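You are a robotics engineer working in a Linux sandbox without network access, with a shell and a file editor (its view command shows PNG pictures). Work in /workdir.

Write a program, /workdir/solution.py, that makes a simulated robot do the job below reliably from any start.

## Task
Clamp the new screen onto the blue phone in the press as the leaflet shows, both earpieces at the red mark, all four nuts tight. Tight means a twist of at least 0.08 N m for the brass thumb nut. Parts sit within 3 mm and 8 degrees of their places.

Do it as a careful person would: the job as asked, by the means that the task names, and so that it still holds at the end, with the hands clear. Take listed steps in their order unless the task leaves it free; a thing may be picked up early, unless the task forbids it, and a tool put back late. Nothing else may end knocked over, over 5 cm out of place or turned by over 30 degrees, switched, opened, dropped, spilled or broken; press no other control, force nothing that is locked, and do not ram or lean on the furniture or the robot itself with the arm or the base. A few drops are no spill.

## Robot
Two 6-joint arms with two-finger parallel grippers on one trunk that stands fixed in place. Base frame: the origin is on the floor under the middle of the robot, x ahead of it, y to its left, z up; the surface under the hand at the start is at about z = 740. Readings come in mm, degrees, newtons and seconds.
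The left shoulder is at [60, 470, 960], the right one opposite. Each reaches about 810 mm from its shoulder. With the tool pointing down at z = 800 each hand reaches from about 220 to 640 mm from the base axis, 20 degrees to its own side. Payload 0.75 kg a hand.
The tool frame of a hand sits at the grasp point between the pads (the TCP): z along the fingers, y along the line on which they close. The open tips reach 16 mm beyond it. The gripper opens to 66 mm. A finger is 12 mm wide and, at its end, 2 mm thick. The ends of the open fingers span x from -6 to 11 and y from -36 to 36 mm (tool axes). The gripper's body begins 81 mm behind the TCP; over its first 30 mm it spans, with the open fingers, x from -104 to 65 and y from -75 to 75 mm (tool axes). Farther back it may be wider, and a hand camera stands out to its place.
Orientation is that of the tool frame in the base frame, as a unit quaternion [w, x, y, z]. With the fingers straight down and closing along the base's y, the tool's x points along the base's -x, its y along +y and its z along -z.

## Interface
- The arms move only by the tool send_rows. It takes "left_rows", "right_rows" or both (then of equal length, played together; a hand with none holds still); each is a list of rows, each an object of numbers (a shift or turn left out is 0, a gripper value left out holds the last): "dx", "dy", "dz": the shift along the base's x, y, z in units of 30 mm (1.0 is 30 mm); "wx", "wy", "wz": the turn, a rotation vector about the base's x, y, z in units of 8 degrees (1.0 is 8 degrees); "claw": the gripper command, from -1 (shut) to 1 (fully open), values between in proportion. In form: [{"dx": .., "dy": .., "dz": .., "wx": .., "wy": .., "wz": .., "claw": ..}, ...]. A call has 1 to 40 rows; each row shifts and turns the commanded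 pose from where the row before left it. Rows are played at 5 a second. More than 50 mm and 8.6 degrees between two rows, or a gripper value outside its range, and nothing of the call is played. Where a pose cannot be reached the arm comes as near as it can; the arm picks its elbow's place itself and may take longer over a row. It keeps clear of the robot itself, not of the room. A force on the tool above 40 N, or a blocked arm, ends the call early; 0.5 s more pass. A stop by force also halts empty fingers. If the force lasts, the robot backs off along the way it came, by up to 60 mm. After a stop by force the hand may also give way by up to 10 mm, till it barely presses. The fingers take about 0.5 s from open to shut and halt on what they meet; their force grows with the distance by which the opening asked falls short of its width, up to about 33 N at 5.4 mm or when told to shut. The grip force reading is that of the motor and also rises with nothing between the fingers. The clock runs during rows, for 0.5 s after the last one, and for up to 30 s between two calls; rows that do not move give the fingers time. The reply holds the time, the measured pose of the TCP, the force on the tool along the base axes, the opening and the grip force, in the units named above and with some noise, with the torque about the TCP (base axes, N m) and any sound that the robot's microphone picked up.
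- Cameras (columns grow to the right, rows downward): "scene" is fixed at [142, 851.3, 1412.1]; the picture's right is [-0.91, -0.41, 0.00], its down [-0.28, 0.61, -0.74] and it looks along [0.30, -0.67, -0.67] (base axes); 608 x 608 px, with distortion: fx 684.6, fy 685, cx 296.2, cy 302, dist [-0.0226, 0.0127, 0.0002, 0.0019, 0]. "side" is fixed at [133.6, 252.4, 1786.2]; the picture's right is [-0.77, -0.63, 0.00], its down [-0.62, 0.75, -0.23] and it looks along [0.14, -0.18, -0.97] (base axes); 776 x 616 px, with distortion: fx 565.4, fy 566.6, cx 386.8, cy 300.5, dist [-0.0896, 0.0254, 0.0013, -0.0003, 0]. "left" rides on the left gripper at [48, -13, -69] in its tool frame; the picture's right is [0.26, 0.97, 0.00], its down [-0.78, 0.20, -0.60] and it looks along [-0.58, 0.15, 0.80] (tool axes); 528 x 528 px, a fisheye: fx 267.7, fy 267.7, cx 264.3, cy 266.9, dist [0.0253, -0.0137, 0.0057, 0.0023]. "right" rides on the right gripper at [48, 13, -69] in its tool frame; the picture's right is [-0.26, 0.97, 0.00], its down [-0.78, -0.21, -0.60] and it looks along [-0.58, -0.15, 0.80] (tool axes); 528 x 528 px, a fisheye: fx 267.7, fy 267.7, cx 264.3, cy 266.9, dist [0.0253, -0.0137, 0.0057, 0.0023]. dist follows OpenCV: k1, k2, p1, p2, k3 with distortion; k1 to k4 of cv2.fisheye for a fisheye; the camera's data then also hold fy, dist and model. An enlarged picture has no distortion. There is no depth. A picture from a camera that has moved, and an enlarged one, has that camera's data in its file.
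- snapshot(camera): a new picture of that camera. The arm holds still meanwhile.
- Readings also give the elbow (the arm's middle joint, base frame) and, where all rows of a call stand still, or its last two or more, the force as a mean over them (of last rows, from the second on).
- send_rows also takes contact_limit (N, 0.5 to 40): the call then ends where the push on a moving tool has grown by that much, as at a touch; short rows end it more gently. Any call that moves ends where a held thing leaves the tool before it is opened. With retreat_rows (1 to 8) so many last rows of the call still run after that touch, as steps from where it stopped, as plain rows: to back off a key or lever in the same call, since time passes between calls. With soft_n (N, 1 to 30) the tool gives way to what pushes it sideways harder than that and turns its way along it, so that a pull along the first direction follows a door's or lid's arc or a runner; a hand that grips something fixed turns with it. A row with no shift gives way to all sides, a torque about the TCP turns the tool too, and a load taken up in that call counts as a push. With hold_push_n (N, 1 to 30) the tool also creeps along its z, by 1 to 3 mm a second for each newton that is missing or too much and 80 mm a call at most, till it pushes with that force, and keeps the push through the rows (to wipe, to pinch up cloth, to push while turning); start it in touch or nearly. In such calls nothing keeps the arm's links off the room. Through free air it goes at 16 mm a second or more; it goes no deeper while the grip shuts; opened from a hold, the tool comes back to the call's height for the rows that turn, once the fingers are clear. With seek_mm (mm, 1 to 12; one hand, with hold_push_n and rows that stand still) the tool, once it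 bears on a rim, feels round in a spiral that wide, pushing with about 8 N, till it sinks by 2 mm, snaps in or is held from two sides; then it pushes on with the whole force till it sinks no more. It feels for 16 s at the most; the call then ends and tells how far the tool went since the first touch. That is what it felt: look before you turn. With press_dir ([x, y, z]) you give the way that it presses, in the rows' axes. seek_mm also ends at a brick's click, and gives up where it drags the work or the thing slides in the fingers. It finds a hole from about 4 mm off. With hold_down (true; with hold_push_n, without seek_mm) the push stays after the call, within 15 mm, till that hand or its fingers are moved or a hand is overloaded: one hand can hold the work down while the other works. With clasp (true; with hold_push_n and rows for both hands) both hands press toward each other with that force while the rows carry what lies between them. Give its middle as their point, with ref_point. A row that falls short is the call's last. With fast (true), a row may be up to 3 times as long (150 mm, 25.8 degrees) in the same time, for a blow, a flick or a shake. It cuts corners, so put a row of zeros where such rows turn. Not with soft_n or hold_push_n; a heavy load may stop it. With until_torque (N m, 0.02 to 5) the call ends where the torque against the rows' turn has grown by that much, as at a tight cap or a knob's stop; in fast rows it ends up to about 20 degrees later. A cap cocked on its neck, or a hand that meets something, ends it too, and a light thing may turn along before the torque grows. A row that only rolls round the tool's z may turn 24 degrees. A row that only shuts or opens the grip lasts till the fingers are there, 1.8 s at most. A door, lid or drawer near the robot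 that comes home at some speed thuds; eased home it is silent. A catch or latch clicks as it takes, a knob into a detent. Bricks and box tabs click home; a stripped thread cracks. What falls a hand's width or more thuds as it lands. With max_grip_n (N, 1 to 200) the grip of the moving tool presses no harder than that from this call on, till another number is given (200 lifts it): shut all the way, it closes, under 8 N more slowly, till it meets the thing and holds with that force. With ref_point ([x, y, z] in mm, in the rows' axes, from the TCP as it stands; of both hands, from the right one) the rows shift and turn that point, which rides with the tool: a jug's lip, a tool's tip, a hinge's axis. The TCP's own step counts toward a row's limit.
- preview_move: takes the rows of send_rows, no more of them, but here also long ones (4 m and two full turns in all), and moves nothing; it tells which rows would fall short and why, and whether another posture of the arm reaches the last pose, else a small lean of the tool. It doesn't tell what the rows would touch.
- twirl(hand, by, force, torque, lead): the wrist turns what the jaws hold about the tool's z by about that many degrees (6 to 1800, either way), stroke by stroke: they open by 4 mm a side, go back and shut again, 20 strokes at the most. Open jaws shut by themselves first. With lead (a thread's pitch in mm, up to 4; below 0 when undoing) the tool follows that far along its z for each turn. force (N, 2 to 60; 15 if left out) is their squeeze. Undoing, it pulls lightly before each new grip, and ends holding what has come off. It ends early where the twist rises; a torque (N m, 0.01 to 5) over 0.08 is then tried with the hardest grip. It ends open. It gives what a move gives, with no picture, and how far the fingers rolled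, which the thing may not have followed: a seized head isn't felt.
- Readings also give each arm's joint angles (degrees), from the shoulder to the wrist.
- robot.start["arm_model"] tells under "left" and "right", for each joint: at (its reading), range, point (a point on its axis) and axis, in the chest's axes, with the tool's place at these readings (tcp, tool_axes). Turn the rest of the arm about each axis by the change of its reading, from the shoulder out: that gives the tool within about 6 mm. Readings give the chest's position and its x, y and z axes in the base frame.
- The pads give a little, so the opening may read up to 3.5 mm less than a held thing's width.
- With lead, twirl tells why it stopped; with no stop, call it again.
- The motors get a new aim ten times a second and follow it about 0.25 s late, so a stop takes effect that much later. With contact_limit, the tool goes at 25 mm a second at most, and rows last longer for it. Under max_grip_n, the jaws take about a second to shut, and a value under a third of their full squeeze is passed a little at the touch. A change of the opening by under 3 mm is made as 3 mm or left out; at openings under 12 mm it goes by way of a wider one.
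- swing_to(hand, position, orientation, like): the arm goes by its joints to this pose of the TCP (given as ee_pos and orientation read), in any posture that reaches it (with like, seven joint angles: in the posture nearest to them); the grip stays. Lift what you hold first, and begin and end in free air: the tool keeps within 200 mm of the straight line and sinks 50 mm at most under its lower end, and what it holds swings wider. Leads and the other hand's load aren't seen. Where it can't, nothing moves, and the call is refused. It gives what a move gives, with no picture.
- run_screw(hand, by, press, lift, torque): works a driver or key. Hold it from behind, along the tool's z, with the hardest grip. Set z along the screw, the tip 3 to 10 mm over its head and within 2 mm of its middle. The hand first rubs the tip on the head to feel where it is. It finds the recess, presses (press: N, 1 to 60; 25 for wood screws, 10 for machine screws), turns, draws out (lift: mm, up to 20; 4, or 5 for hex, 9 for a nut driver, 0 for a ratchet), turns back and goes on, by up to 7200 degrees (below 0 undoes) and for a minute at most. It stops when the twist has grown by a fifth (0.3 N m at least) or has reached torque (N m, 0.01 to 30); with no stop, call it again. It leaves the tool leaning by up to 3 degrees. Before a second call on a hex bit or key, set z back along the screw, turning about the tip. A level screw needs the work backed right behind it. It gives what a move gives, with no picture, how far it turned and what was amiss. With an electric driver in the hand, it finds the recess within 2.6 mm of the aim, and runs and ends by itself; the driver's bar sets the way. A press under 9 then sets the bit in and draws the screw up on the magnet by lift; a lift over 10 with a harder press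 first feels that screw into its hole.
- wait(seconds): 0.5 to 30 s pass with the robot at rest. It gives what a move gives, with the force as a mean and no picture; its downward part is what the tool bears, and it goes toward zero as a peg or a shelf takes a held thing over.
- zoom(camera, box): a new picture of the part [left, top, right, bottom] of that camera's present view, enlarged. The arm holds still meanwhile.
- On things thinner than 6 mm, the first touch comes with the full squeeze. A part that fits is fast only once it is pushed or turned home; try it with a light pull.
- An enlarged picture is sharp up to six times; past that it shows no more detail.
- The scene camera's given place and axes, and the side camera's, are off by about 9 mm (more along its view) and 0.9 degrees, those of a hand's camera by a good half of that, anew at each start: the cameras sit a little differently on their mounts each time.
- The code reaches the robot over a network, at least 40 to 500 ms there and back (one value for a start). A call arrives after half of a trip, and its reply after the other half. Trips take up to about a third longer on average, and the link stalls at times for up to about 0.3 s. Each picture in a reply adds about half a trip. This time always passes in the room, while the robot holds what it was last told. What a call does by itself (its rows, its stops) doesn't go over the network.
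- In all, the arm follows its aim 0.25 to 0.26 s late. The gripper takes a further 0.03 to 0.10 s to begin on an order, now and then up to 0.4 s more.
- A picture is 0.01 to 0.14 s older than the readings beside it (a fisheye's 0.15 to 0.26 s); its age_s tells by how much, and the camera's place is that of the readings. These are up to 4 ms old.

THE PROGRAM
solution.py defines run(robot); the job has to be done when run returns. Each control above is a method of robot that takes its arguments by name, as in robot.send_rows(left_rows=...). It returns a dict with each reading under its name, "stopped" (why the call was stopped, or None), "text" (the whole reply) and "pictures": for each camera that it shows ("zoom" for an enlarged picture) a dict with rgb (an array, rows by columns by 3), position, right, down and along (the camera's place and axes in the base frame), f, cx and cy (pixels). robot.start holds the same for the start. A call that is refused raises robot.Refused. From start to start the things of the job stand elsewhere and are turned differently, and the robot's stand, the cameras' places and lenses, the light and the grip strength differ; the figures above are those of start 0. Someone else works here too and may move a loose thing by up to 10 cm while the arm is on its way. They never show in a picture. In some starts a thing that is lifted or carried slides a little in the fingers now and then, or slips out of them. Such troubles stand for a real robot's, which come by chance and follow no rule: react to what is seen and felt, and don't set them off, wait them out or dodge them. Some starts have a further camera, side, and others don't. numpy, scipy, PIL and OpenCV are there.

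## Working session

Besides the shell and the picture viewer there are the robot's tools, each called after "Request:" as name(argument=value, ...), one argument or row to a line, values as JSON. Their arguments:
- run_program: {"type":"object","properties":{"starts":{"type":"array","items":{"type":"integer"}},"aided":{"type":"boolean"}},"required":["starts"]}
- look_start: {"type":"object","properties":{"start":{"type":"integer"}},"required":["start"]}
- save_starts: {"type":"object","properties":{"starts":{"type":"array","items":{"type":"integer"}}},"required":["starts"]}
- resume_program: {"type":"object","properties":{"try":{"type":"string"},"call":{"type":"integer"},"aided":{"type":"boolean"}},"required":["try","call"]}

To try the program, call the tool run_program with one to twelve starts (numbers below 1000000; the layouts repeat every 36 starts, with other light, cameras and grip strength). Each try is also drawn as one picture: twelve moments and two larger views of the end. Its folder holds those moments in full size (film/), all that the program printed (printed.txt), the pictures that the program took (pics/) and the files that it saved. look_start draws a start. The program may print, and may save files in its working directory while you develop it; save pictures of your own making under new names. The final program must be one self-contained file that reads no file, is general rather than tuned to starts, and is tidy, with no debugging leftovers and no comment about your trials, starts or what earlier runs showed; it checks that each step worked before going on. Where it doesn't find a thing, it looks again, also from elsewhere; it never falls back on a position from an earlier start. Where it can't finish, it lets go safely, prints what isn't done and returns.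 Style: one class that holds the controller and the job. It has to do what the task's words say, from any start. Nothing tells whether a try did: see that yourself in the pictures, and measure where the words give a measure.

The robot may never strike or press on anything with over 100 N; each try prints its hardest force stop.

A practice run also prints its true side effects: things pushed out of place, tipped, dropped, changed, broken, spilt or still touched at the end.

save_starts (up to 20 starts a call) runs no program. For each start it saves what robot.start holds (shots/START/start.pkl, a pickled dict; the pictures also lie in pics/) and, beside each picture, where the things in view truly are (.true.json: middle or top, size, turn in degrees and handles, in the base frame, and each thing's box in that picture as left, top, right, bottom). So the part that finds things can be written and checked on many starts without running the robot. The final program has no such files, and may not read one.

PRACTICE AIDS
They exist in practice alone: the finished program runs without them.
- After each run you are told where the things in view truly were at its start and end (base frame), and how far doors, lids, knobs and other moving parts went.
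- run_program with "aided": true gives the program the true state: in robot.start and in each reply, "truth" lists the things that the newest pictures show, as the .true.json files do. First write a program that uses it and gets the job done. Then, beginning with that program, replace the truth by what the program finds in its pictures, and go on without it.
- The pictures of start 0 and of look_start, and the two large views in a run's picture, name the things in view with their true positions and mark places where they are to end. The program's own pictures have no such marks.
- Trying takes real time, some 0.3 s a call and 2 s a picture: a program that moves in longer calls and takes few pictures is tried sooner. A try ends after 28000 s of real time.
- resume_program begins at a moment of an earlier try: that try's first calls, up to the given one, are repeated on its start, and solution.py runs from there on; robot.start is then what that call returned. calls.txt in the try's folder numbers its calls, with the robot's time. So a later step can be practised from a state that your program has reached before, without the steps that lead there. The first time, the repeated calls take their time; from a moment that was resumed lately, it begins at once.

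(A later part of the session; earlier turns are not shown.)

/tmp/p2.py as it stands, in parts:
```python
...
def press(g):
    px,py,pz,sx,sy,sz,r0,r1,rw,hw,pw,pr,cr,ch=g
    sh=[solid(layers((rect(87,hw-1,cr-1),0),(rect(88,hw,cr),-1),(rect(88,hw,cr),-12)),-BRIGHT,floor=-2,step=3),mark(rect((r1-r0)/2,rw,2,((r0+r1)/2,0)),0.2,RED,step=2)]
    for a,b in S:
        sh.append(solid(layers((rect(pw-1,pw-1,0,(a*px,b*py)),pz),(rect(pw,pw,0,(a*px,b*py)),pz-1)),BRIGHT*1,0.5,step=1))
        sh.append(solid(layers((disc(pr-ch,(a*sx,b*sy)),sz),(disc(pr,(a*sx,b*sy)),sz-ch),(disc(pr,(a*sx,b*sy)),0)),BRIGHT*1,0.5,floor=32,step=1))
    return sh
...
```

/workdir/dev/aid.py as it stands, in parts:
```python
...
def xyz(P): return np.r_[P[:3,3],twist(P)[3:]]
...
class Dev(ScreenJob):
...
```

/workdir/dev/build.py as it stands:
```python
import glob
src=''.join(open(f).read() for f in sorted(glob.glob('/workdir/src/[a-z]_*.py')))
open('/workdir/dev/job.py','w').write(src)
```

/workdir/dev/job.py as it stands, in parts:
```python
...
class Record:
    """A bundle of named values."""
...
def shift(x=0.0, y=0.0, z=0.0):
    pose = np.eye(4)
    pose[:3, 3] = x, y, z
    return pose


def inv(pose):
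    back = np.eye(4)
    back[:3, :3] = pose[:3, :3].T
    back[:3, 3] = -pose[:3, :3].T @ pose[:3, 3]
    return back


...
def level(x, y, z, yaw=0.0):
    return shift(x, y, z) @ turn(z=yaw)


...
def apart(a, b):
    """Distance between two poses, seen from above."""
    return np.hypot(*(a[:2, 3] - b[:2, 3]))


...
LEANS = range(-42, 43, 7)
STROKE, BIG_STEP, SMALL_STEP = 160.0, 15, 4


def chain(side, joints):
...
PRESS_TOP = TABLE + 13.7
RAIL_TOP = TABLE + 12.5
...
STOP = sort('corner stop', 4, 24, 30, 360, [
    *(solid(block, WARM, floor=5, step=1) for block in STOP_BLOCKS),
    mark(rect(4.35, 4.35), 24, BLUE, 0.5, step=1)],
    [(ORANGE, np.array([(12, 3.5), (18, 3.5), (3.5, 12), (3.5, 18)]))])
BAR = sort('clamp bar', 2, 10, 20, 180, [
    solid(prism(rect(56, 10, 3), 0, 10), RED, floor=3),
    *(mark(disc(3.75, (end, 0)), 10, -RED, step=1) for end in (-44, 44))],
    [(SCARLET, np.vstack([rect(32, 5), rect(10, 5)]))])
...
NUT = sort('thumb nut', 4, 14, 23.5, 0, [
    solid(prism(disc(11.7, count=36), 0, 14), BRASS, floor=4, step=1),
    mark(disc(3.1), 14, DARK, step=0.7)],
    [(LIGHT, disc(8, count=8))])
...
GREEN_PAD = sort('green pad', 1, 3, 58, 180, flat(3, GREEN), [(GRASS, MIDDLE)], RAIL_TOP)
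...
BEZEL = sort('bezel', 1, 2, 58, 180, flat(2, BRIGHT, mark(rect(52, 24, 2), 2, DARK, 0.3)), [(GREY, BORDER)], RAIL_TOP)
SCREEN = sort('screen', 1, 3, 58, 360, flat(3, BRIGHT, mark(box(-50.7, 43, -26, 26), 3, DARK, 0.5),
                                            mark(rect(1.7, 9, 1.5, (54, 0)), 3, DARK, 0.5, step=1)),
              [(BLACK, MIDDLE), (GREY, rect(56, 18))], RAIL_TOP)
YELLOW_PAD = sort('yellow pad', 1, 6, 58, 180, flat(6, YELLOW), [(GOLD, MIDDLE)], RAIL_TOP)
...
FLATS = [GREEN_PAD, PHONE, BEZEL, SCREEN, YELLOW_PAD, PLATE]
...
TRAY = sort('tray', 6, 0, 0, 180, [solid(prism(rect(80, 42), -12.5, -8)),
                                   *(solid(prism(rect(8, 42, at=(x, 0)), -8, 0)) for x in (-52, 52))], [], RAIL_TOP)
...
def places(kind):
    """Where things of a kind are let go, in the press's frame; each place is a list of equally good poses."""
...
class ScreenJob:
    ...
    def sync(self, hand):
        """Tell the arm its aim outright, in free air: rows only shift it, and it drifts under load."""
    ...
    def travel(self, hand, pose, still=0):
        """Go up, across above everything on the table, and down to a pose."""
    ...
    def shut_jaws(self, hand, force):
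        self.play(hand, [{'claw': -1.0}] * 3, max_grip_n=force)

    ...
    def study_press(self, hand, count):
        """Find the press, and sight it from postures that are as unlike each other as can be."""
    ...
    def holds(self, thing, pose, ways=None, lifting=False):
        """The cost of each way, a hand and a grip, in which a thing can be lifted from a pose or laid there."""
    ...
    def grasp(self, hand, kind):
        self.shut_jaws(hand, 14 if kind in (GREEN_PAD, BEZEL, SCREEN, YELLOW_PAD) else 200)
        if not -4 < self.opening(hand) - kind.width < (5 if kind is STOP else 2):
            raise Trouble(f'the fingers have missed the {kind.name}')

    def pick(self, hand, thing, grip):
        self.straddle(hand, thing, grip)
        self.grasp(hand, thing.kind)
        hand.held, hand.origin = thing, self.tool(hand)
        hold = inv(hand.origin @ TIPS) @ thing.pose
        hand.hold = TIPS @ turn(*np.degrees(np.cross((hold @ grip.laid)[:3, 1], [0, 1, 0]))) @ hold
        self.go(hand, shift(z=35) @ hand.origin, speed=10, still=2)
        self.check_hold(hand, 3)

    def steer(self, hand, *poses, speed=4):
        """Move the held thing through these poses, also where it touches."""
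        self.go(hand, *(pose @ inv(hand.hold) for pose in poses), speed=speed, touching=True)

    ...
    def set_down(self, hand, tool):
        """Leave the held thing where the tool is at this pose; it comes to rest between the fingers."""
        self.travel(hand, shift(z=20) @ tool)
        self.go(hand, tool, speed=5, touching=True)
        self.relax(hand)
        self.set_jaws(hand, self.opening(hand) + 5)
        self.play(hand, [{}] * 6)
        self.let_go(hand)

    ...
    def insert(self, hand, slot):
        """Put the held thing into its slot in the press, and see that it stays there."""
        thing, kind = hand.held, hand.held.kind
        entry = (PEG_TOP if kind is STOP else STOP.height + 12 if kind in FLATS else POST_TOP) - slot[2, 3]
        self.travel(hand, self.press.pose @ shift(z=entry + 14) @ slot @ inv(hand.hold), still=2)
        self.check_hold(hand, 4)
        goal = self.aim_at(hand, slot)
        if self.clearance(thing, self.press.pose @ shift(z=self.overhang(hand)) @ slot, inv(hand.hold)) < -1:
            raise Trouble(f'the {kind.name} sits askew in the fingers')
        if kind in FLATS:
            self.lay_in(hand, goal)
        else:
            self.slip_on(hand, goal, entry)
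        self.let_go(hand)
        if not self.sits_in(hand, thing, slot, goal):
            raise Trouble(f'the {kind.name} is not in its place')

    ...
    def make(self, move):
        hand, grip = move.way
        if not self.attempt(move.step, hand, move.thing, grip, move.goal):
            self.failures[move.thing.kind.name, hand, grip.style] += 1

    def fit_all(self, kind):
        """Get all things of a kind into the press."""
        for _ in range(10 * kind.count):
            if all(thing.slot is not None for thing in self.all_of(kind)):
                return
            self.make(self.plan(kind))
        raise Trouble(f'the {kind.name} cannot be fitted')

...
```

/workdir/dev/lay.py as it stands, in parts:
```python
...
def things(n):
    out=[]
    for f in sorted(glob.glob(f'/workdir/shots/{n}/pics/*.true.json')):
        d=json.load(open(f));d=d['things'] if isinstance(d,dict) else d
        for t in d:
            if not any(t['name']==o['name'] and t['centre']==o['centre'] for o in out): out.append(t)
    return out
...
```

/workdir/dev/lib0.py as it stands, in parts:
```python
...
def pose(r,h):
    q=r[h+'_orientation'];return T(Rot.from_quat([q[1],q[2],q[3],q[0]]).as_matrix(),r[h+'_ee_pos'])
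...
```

```bash
cd /workdir; python3 - <<'E'
import re
def sub(f,a,b):
    s=open(f).read();assert s.count(a)==1,(f,a,s.count(a));open(f,'w').write(s.replace(a,b))
sub('src/a_head.py',"STROKE, BIG_STEP, SMALL_STEP = 160.0, 15, 4\n","STROKE, BIG_STEP, SMALL_STEP = 160.0, 15, 4\nLIGHT_GRIP, SOFT_GRIP, HARD_GRIP = 6, 14, 200\n")
sub('src/f_handle.py',"self.shut_jaws(hand, 14 if kind in (GREEN_PAD, BEZEL, SCREEN, YELLOW_PAD) else 200)","self.shut_jaws(hand, SOFT_GRIP if kind in (GREEN_PAD, BEZEL, SCREEN, YELLOW_PAD) else HARD_GRIP)")
sub('src/f_handle.py',"""        self.grasp(hand, thing.kind)
        hand.held, hand.origin""","""        self.grasp(hand, thing.kind)
        if thing.kind is NUT:
            # Hard-pressing jaws would fling a round part far away if it slipped.
            self.shut_jaws(hand, LIGHT_GRIP)
        hand.held, hand.origin""")
sub('src/f_handle.py',"""    def steer(self""",'''    def bring(self, hand, tool, still=0):
        """Carry the held thing till the tool is at this pose; there a nut is gripped hard again."""
        self.travel(hand, tool, still)
        if hand.held.kind is NUT:
            self.grasp(hand, NUT)

    def steer(self''')
sub('src/f_handle.py',"self.travel(hand, shift(z=20) @ tool)","self.bring(hand, shift(z=20) @ tool)")
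sub('src/g_job.py',"self.travel(hand, self.press.pose @ shift(z=entry + 14) @ slot @ inv(hand.hold), still=2)","self.bring(hand, self.press.pose @ shift(z=entry + 14) @ slot @ inv(hand.hold), still=2)")
E
python3 dev/build.py; diff fallback_070.py dev/job.py
cat > solution.py <<'E'
import sys; sys.path.insert(0,'/workdir/dev')
from aid import *
def run(robot):
    j=Dev(robot);h=j.hands[0]
    try:
        j.now=robot.send_rows(left_rows=[{'dz':0.8}]*4+[{'claw':1.0}])
        for x in j.hands: j.sync(x)
        j.study_press(h,6);print('press',xyz(j.press.pose))
        for c in ((446,51),(377,-31),(437,-37)):
            slot=min((p[0] for p in places(NUT)),key=lambda s:apart(j.press.pose@s,level(*c,0)))
            j.things.append(Record(kind=NUT,pose=j.press.pose@slot,slot=slot))
        nut=Record(kind=NUT,pose=level(328,140,740),slot=None);j.things.append(nut)
        j.trays=[Record(kind=TRAY,pose=level(599,236,RAIL_TOP))]
        for goal,lean in ((level(345,170,740),21),(level(330,150,740),0)):
            costs={w:c for w,c in j.holds(nut,nut.pose,lifting=True).items() if w[0] is h and w[1].lean==lean and j.holds(nut,goal,[w])}
            j.make(Record(step=j.lay_aside,thing=nut,way=min(costs,key=costs.get),goal=goal,cost=0))
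        j.fit_all(NUT)
    except Exception:
        import traceback;traceback.print_exc(file=sys.stdout)
    print('END',j.now['time_s'])
E
```

```text
425a426
> LIGHT_GRIP, SOFT_GRIP, HARD_GRIP = 6, 14, 200
1517c1518
<         self.shut_jaws(hand, 14 if kind in (GREEN_PAD, BEZEL, SCREEN, YELLOW_PAD) else 200)
---
>         self.shut_jaws(hand, SOFT_GRIP if kind in (GREEN_PAD, BEZEL, SCREEN, YELLOW_PAD) else HARD_GRIP)
1523a1525,1527
>         if thing.kind is NUT:
>             # Hard-pressing jaws would fling a round part far away if it slipped.
>             self.shut_jaws(hand, LIGHT_GRIP)
1529a1534,1539
>     def bring(self, hand, tool, still=0):
>         """Carry the held thing till the tool is at this pose; there a nut is gripped hard again."""
>         self.travel(hand, tool, still)
>         if hand.held.kind is NUT:
>             self.grasp(hand, NUT)
> 
1542c1552
<         self.travel(hand, shift(z=20) @ tool)
---
>         self.bring(hand, shift(z=20) @ tool)
1720c1730
<         self.travel(hand, self.press.pose @ shift(z=entry + 14) @ slot @ inv(hand.hold), still=2)
---
>         self.bring(hand, self.press.pose @ shift(z=entry + 14) @ slot @ inv(hand.hold), still=2)
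```

Request:
resume_program(
  try="070_start384",
  call=834,
)

```text
start 384: the program ran to its end; ended at 1471 s after 18 calls; force stops 0; side effects: none; picture: runs/080_start384/film.png
truly, at the start (base frame, mm): screen press middle [517.0, -12.0, 772.0], turned -92.0 degrees; orange corner stop middle [329.0, 47.0, 752.0], turned -104.0 degrees; orange corner stop middle [378.0, 163.0, 752.0], turned -9.0 degrees; orange corner stop middle [327.0, -6.0, 752.0], turned -172.0 degrees; orange corner stop middle [358.0, 257.0, 752.0], turned 80.0 degrees; green rubber pad middle [599.0, 322.0, 754.0], turned -91.0 degrees; open blue phone middle [599.0, 236.0, 757.0], turned -91.0 degrees; white screen bezel middle [598.0, 150.0, 754.0], turned -91.0 degrees; new phone screen middle [617.0, -171.0, 754.0], turned -101.0 degrees; yellow rubber pad middle [601.0, -256.0, 756.0], turned -101.0 degrees; pressure plate middle [584.0, -340.0, 758.0], turned -101.0 degrees; red clamp bar middle [384.0, -138.0, 745.0], turned -8.0 degrees; red clamp bar middle [423.0, -320.0, 745.0], turned 163.0 degrees; brass thumb nut middle [390.0, 15.0, 747.0], turned 16.0 degrees; brass thumb nut middle [379.0, -85.0, 747.0], turned -54.0 degrees; brass thumb nut middle [332.0, -239.0, 747.0], turned 47.0 degrees
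truly, at the end (base frame, mm): screen press middle [411.0, 10.0, 772.0], turned -95.0 degrees; orange corner stop middle [352.0, 46.0, 766.0], turned 85.0 degrees; orange corner stop middle [477.0, 34.0, 766.0], turned -6.0 degrees; orange corner stop middle [471.0, -27.0, 766.0], turned -95.0 degrees; orange corner stop middle [346.0, -15.0, 766.0], turned 174.0 degrees; green rubber pad middle [411.0, 10.0, 755.0], turned 85.0 degrees; open blue phone middle [411.0, 11.0, 761.0], turned -96.0 degrees; white screen bezel middle [411.0, 9.0, 765.0], turned -96.0 degrees; new phone screen middle [411.0, 9.0, 767.0], turned -96.0 degrees; yellow rubber pad middle [412.0, 10.0, 771.0], turned -96.0 degrees; pressure plate middle [412.0, 10.0, 779.0], turned -96.0 degrees; red clamp bar middle [381.0, 13.0, 789.0], turned -96.0 degrees; red clamp bar middle [441.0, 6.0, 789.0], turned 85.0 degrees; brass thumb nut middle [446.0, 51.0, 809.0], turned 14.0 degrees; brass thumb nut middle [328.0, 140.0, 747.0], turned -179.0 degrees; brass thumb nut middle [377.0, -31.0, 809.0], turned 36.0 degrees
Traceback (most recent call last):
  File "solution.py", line 8, in run
    j.study_press(h,6);print('press',xyz(j.press.pose))
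    ~~~~~~~~~~~~~^^^^^
  File "/workdir/dev/job.py", line 1054, in study_press
    self.find_press(hand)
    ~~~~~~~~~~~~~~~^^^^^^
  File "/workdir/dev/job.py", line 1050, in find_press
    raise Trouble(f'the {hand.side} camera does not find the press')
job.Trouble: the left camera does not find the press
END 1471.0
```

```bash
cd /workdir; cp fallback_070.py solution.py; cat $(ls -dt runs/* | head -1)/printed.txt | cut -c1-220
```

```text
Traceback (most recent call last):
  File "solution.py", line 8, in run
    j.study_press(h,6);print('press',xyz(j.press.pose))
    ~~~~~~~~~~~~~^^^^^
  File "/workdir/dev/job.py", line 1054, in study_press
    self.find_press(hand)
    ~~~~~~~~~~~~~~~^^^^^^
  File "/workdir/dev/job.py", line 1050, in find_press
    raise Trouble(f'the {hand.side} camera does not find the press')
job.Trouble: the left camera does not find the press
END 1471.0
```

```bash
cd /workdir; sed -n 995,1062p dev/job.py
cat > solution.py <<'E'
import sys; sys.path.insert(0,'/workdir/dev')
from aid import *
def run(robot):
    j=Dev(robot);h=j.hands[0]
    try:
        j.now=robot.send_rows(left_rows=[{'dz':0.8}]*4+[{'claw':1.0}])
        for x in j.hands: j.sync(x)
        j.press.pose=level(411,10,PRESS_TOP,-5);j.stands=[level(517,-12,PRESS_TOP,-2),j.press.pose]
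        for kind in (STOP,*FLATS,BAR):
            for p in places(kind): j.things.append(Record(kind=kind,pose=j.press.pose@p[0],slot=p[0]))
        for c in ((446,51),(377,-31),(437,-37)):
            slot=min((p[0] for p in places(NUT)),key=lambda s:apart(j.press.pose@s,level(*c,0)))
            j.things.append(Record(kind=NUT,pose=j.press.pose@slot,slot=slot))
        nut=Record(kind=NUT,pose=level(328,140,740),slot=None);j.things.append(nut)
        j.trays=[Record(kind=TRAY,pose=level(599,236,RAIL_TOP))]
        j.study_press(h,6);print('press',xyz(j.press.pose))
        for goal,lean in ((level(345,170,740),21),(level(330,150,740),0)):
            costs={w:c for w,c in j.holds(nut,nut.pose,lifting=True).items() if w[0] is h and w[1].lean==lean and j.holds(nut,goal,[w])}
            j.make(Record(step=j.lay_aside,thing=nut,way=min(costs,key=costs.get),goal=goal,cost=0))
        j.fit_all(NUT)
    except Exception:
        import traceback;traceback.print_exc(file=sys.stdout)
    print('END',j.now['time_s'])
E
```

```text
    def load(self, pose):
        """The things in the press, if that stands at this pose."""
        return [Record(kind=thing.kind, pose=pose @ thing.slot) for thing in self.things if thing.slot is not None]

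    def sight_press(self, hand, error):
        """Measure the press, which may be off by error, and keep the sighting for the calibration."""
        pic = self.look(hand)
        guesses = self.stands[-1:] + [guess for _, guess in search(pic, self.camera(hand), PRESS, PRESS_TOP, 3.5)]
        spread = np.array([3, 3, 3, 1, 1, 1]) * error / 3
        fits = [self.measure(hand, pic, PRESS.shape, guess, spread, self.load(guess), error) for guess in guesses]
        best = max(fits, key=lambda seen: seen.hits, default=None)
        if best is None or best.share < 0.55 or best.hits < 60:
            return False
        if not self.stands or self.things:
            self.note_press(best.place)
        blur = np.linalg.inv(best.info) + np.diag(np.square([0.2, 0.2, 0.25, 0.15, 0.15, 0.08]))
        self.sightings.append(Record(hand=hand, joints=self.joints(hand) - hand.offsets, pose=best.pose,
                                     weight=np.linalg.cholesky(np.linalg.inv(blur)).T, stand=len(self.stands) - 1))
        self.calibrate()
        return True

    def note_press(self, place):
        """Give the press a new stand if it is seen well away from its last one."""
        place = level(*place[:2, 3], PRESS_TOP, heading(place))
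        if not self.stands or np.abs(gap(place, self.stands[-1]) / [4, 4, 1, 1, 1, 2.5]).max() > 1:
            self.stands.append(place)
            self.calibrate()

    def calibrate(self):
        """Fit the joints' offsets, the cameras' mounts and each stand of the press to all sightings."""
        def misses(values):
            arms, stands = values[:24].reshape(2, 12), values[24:].reshape(-1, 3)
            rows = [(arms / [1.5, 1, 1, 3, 3, 3, 4, 4, 10, 0.5, 0.5, 0.5]).ravel() / 1.5,
                    (values[24:] - start[24:]) / 50]
            for seen in self.sightings:
                side, arm, (x, y, yaw) = seen.hand.side, arms[self.hands.index(seen.hand)], stands[seen.stand]
                camera = chain(side, seen.joints + arm[:6])[0] @ MOUNT[side] @ untwist(arm[6:])
                rows.append(seen.weight @ twist(inv(camera @ seen.pose) @ level(x, y, PRESS_TOP, yaw)))
            return np.concatenate(rows)

        start = np.concatenate([np.r_[hand.offsets, twist(inv(MOUNT[hand.side]) @ hand.mount)] for hand in self.hands]
                               + [(*stand[:2, 3], heading(stand)) for stand in self.stands])
        values = least_squares(misses, start, loss='soft_l1', f_scale=2, max_nfev=12, ftol=1e-4).x
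        for hand, arm in zip(self.hands, values[:24].reshape(2, 12)):
            hand.offsets, hand.mount = arm[:6], MOUNT[hand.side] @ untwist(arm[6:])
        self.stands = [level(x, y, PRESS_TOP, yaw) for x, y, yaw in values[24:].reshape(-1, 3)]
        self.press.pose = self.stands[-1]
        for thing in self.things:
            if thing.slot is not None:
                thing.pose = self.press.pose @ thing.slot

    def find_press(self, hand):
        spots = [stand[:2, 3] for stand in self.stands[-1:]] + LOOKOUTS
        if not any(self.view(hand, spot) and self.sight_press(hand, 15) for spot in spots):
            raise Trouble(f'the {hand.side} camera does not find the press')

    def study_press(self, hand, count):
        """Find the press, and sight it from postures that are as unlike each other as can be."""
        self.find_press(hand)
        views = list(self.viewpoints(hand, self.press.pose[:3, 3], (200, 260), (0, 14, 28)))
        if len(views) < 20:
            views += self.viewpoints(hand, self.press.pose[:3, 3], (200, 260, 320), (40, 50))
        postures = np.array([joints_for(hand.side, pose) for pose in views]) * POSTURE
        tried = [self.joints(hand) * POSTURE]
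        for _ in range(3 * count):
            k = np.linalg.norm(postures[:, None] - tried, axis=2).min(1).argmax()
            tried.append(postures[k])
```

Request:
resume_program(
  try="070_start384",
  call=834,
)

```text
start 384: the program ran to its end; ended at 1595 s after 94 calls; force stops 0; side effects: none; picture: runs/081_start384/film.png
truly, at the start (base frame, mm): screen press middle [517.0, -12.0, 772.0], turned -92.0 degrees; orange corner stop middle [329.0, 47.0, 752.0], turned -104.0 degrees; orange corner stop middle [378.0, 163.0, 752.0], turned -9.0 degrees; orange corner stop middle [327.0, -6.0, 752.0], turned -172.0 degrees; orange corner stop middle [358.0, 257.0, 752.0], turned 80.0 degrees; green rubber pad middle [599.0, 322.0, 754.0], turned -91.0 degrees; open blue phone middle [599.0, 236.0, 757.0], turned -91.0 degrees; white screen bezel middle [598.0, 150.0, 754.0], turned -91.0 degrees; new phone screen middle [617.0, -171.0, 754.0], turned -101.0 degrees; yellow rubber pad middle [601.0, -256.0, 756.0], turned -101.0 degrees; pressure plate middle [584.0, -340.0, 758.0], turned -101.0 degrees; red clamp bar middle [384.0, -138.0, 745.0], turned -8.0 degrees; red clamp bar middle [423.0, -320.0, 745.0], turned 163.0 degrees; brass thumb nut middle [390.0, 15.0, 747.0], turned 16.0 degrees; brass thumb nut middle [379.0, -85.0, 747.0], turned -54.0 degrees; brass thumb nut middle [332.0, -239.0, 747.0], turned 47.0 degrees
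truly, at the end (base frame, mm): screen press middle [411.0, 10.0, 772.0], turned -95.0 degrees; orange corner stop middle [352.0, 46.0, 766.0], turned 85.0 degrees; orange corner stop middle [477.0, 34.0, 766.0], turned -6.0 degrees; orange corner stop middle [471.0, -27.0, 766.0], turned -95.0 degrees; orange corner stop middle [346.0, -15.0, 766.0], turned 174.0 degrees; green rubber pad middle [411.0, 10.0, 755.0], turned 85.0 degrees; open blue phone middle [411.0, 11.0, 761.0], turned -96.0 degrees; white screen bezel middle [411.0, 9.0, 765.0], turned -96.0 degrees; new phone screen middle [411.0, 10.0, 767.0], turned -96.0 degrees; yellow rubber pad middle [412.0, 10.0, 771.0], turned -96.0 degrees; pressure plate middle [412.0, 10.0, 779.0], turned -96.0 degrees; red clamp bar middle [381.0, 13.0, 789.0], turned -96.0 degrees; red clamp bar middle [441.0, 6.0, 789.0], turned 85.0 degrees; brass thumb nut middle [445.0, 51.0, 809.0], turned 14.0 degrees; brass thumb nut middle [386.0, 56.0, 809.0], turned 160.0 degrees; brass thumb nut middle [377.0, -31.0, 809.0], turned 36.0 degrees
   sight True [415.13  19.26  -8.56]
   sight True [406.16   9.34  -8.8 ]
   sight True [412.59   7.2   -4.96]
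   sight True [412.3    5.24  -5.49]
   sight True [411.32   5.77  -5.23]
   sight True [410.94   5.87  -5.32]
   sight True [410.66   5.98  -5.24]
press [410.66   5.98 753.7    0.     0.    -5.24]
SAVED c23 t 1497.2 call 23
== t1497 thumb nut L tilt0 (3, 270, 21, 0, 0)  cost 0 from [328. 140. 740.   0.] to [345. 170.   0.]
  [1] t1505 locate thumb  0.96/93 [ 0.2 -1.9  0.1 -0.   0.   2.3]
   shut 22.3 32.9
   shut 23.0 9.4
  [2] t1513 check_hold thumb  0.67/51 [ 0.2 -0.3 -1.7 -0.2  0.1  0.7]
  [3] t1513 check_hold thumb  0.67/50 [ 0.  -0.1 -1.2 -0.1  0.1  0. ]
  [4] t1513 check_hold thumb  0.57/40 [-2.5  1.7 -0.  11.9 17.5 -0.7]
   shut 22.3 31.9
SAVED c43 t 1527.2 call 43
== t1527 thumb nut L tilt0 (3, 90, 0, 0, 0)  cost 0 from [345. 170. 740.   0.] to [330. 150.   0.]
  [5] t1536 locate thumb  0.99/90 [-1.4 -3.2  0.9 -0.   0.   2.7]
   shut 22.3 33.0
   shut 23.0 8.6
  [6] t1546 check_hold thumb  0.93/53 [-1.8  0.4 -0.8 -0.  -0.1 -1.2]
   shut 22.3 30.8
SAVED c65 t 1559.4 call 65
== t1559 thumb nut L tilt0 (3, 90, 0, 0, 0)  cost 10 from [330. 150. 740.   0.] slot [-30.  44.  48.   0.]
  [7] t1564 locate thumb  0.99/88 [ 0.3 -1.6  1.2 -0.  -0.   2.7]
   shut 22.3 33.1
   shut 23.0 8.6
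  [8] t1572 check_hold thumb  0.94/52 [-0.2 -0.3 -0.2 -0.1 -0.   1.2]
   shut 22.3 31.0
  [9] t1577 check_hold thumb  1.00/54 [-0.1  0.3 -0.5 -0.1 -0.1  1.7]
  [10] t1577 aim_at press 0.99/100 [-0.1  0.1 -0.1 -0.1 -0.2 -0. ]
     settle  [-0.6  0.5  5.8  0.   0.1  0.1] [ 3. -4. -5.]
     lower   [-1.3  1.   3.6  0.1  0.4  0.2] [-4.  7.  9.]
     wiggle  [-0.1 -0.5  1.7  0.   0.1  0.1] [-1.  2.  9.]
     wiggle  [-0.3 -0.1  1.   0.   0.2  0.2] [-3.  5. 12.]
  [11] t1591 check_hold thumb  0.98/55 [-0.2 -1.4 -0.1  0.   0.1 -0.1]
  [12] t1594 locate thumb  0.95/86 [-0.7 -0.5  0.4 -0.   0.  -3.1]
END 1594.4
```

```bash
cd /workdir; cp solution.py /tmp/harness.py; cp fallback_070.py solution.py; cat $(ls -dt runs/* | head -1)/printed.txt | cut -c1-220
```

```text
   sight True [415.13  19.26  -8.56]
   sight True [406.16   9.34  -8.8 ]
   sight True [412.59   7.2   -4.96]
   sight True [412.3    5.24  -5.49]
   sight True [411.32   5.77  -5.23]
   sight True [410.94   5.87  -5.32]
   sight True [410.66   5.98  -5.24]
press [410.66   5.98 753.7    0.     0.    -5.24]
SAVED c23 t 1497.2 call 23
== t1497 thumb nut L tilt0 (3, 270, 21, 0, 0)  cost 0 from [328. 140. 740.   0.] to [345. 170.   0.]
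  [1] t1505 locate thumb  0.96/93 [ 0.2 -1.9  0.1 -0.   0.   2.3]
   shut 22.3 32.9
   shut 23.0 9.4
  [2] t1513 check_hold thumb  0.67/51 [ 0.2 -0.3 -1.7 -0.2  0.1  0.7]
  [3] t1513 check_hold thumb  0.67/50 [ 0.  -0.1 -1.2 -0.1  0.1  0. ]
  [4] t1513 check_hold thumb  0.57/40 [-2.5  1.7 -0.  11.9 17.5 -0.7]
   shut 22.3 31.9
SAVED c43 t 1527.2 call 43
== t1527 thumb nut L tilt0 (3, 90, 0, 0, 0)  cost 0 from [345. 170. 740.   0.] to [330. 150.   0.]
  [5] t1536 locate thumb  0.99/90 [-1.4 -3.2  0.9 -0.   0.   2.7]
   shut 22.3 33.0
   shut 23.0 8.6
  [6] t1546 check_hold thumb  0.93/53 [-1.8  0.4 -0.8 -0.  -0.1 -1.2]
   shut 22.3 30.8
SAVED c65 t 1559.4 call 65
== t1559 thumb nut L tilt0 (3, 90, 0, 0, 0)  cost 10 from [330. 150. 740.   0.] slot [-30.  44.  48.   0.]
  [7] t1564 locate thumb  0.99/88 [ 0.3 -1.6  1.2 -0.  -0.   2.7]
   shut 22.3 33.1
   shut 23.0 8.6
  [8] t1572 check_hold thumb  0.94/52 [-0.2 -0.3 -0.2 -0.1 -0.   1.2]
   shut 22.3 31.0
  [9] t1577 check_hold thumb  1.00/54 [-0.1  0.3 -0.5 -0.1 -0.1  1.7]
  [10] t1577 aim_at press 0.99/100 [-0.1  0.1 -0.1 -0.1 -0.2 -0. ]
     settle  [-0.6  0.5  5.8  0.   0.1  0.1] [ 3. -4. -5.]
     lower   [-1.3  1.   3.6  0.1  0.4  0.2] [-4.  7.  9.]
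     wiggle  [-0.1 -0.5  1.7  0.   0.1  0.1] [-1.  2.  9.]
     wiggle  [-0.3 -0.1  1.   0.   0.2  0.2] [-3.  5. 12.]
  [11] t1591 check_hold thumb  0.98/55 [-0.2 -1.4 -0.1  0.   0.1 -0.1]
  [12] t1594 locate thumb  0.95/86 [-0.7 -0.5  0.4 -0.   0.  -3.1]
END 1594.4
```

```bash
cd /workdir; cp dev/job.py solution.py; cp dev/job.py fallback_082.py; cp -r src src_082; python3 -m py_compile solution.py; awk 'length>120' solution.py | wc -l; grep -n "open(\|import " solution.py | head -20; ls runs | grep -E "start(39[6-9]|40[0-7])$"
```

```text
0
7:from collections import Counter
8:from contextlib import suppress
9:from functools import cache, partial
10:from itertools import islice, pairwise, product, takewhile
12:import cv2
13:import numpy as np
14:from scipy.optimize import least_squares
15:from scipy.spatial import ConvexHull
16:from scipy.spatial.transform import Rotation
```

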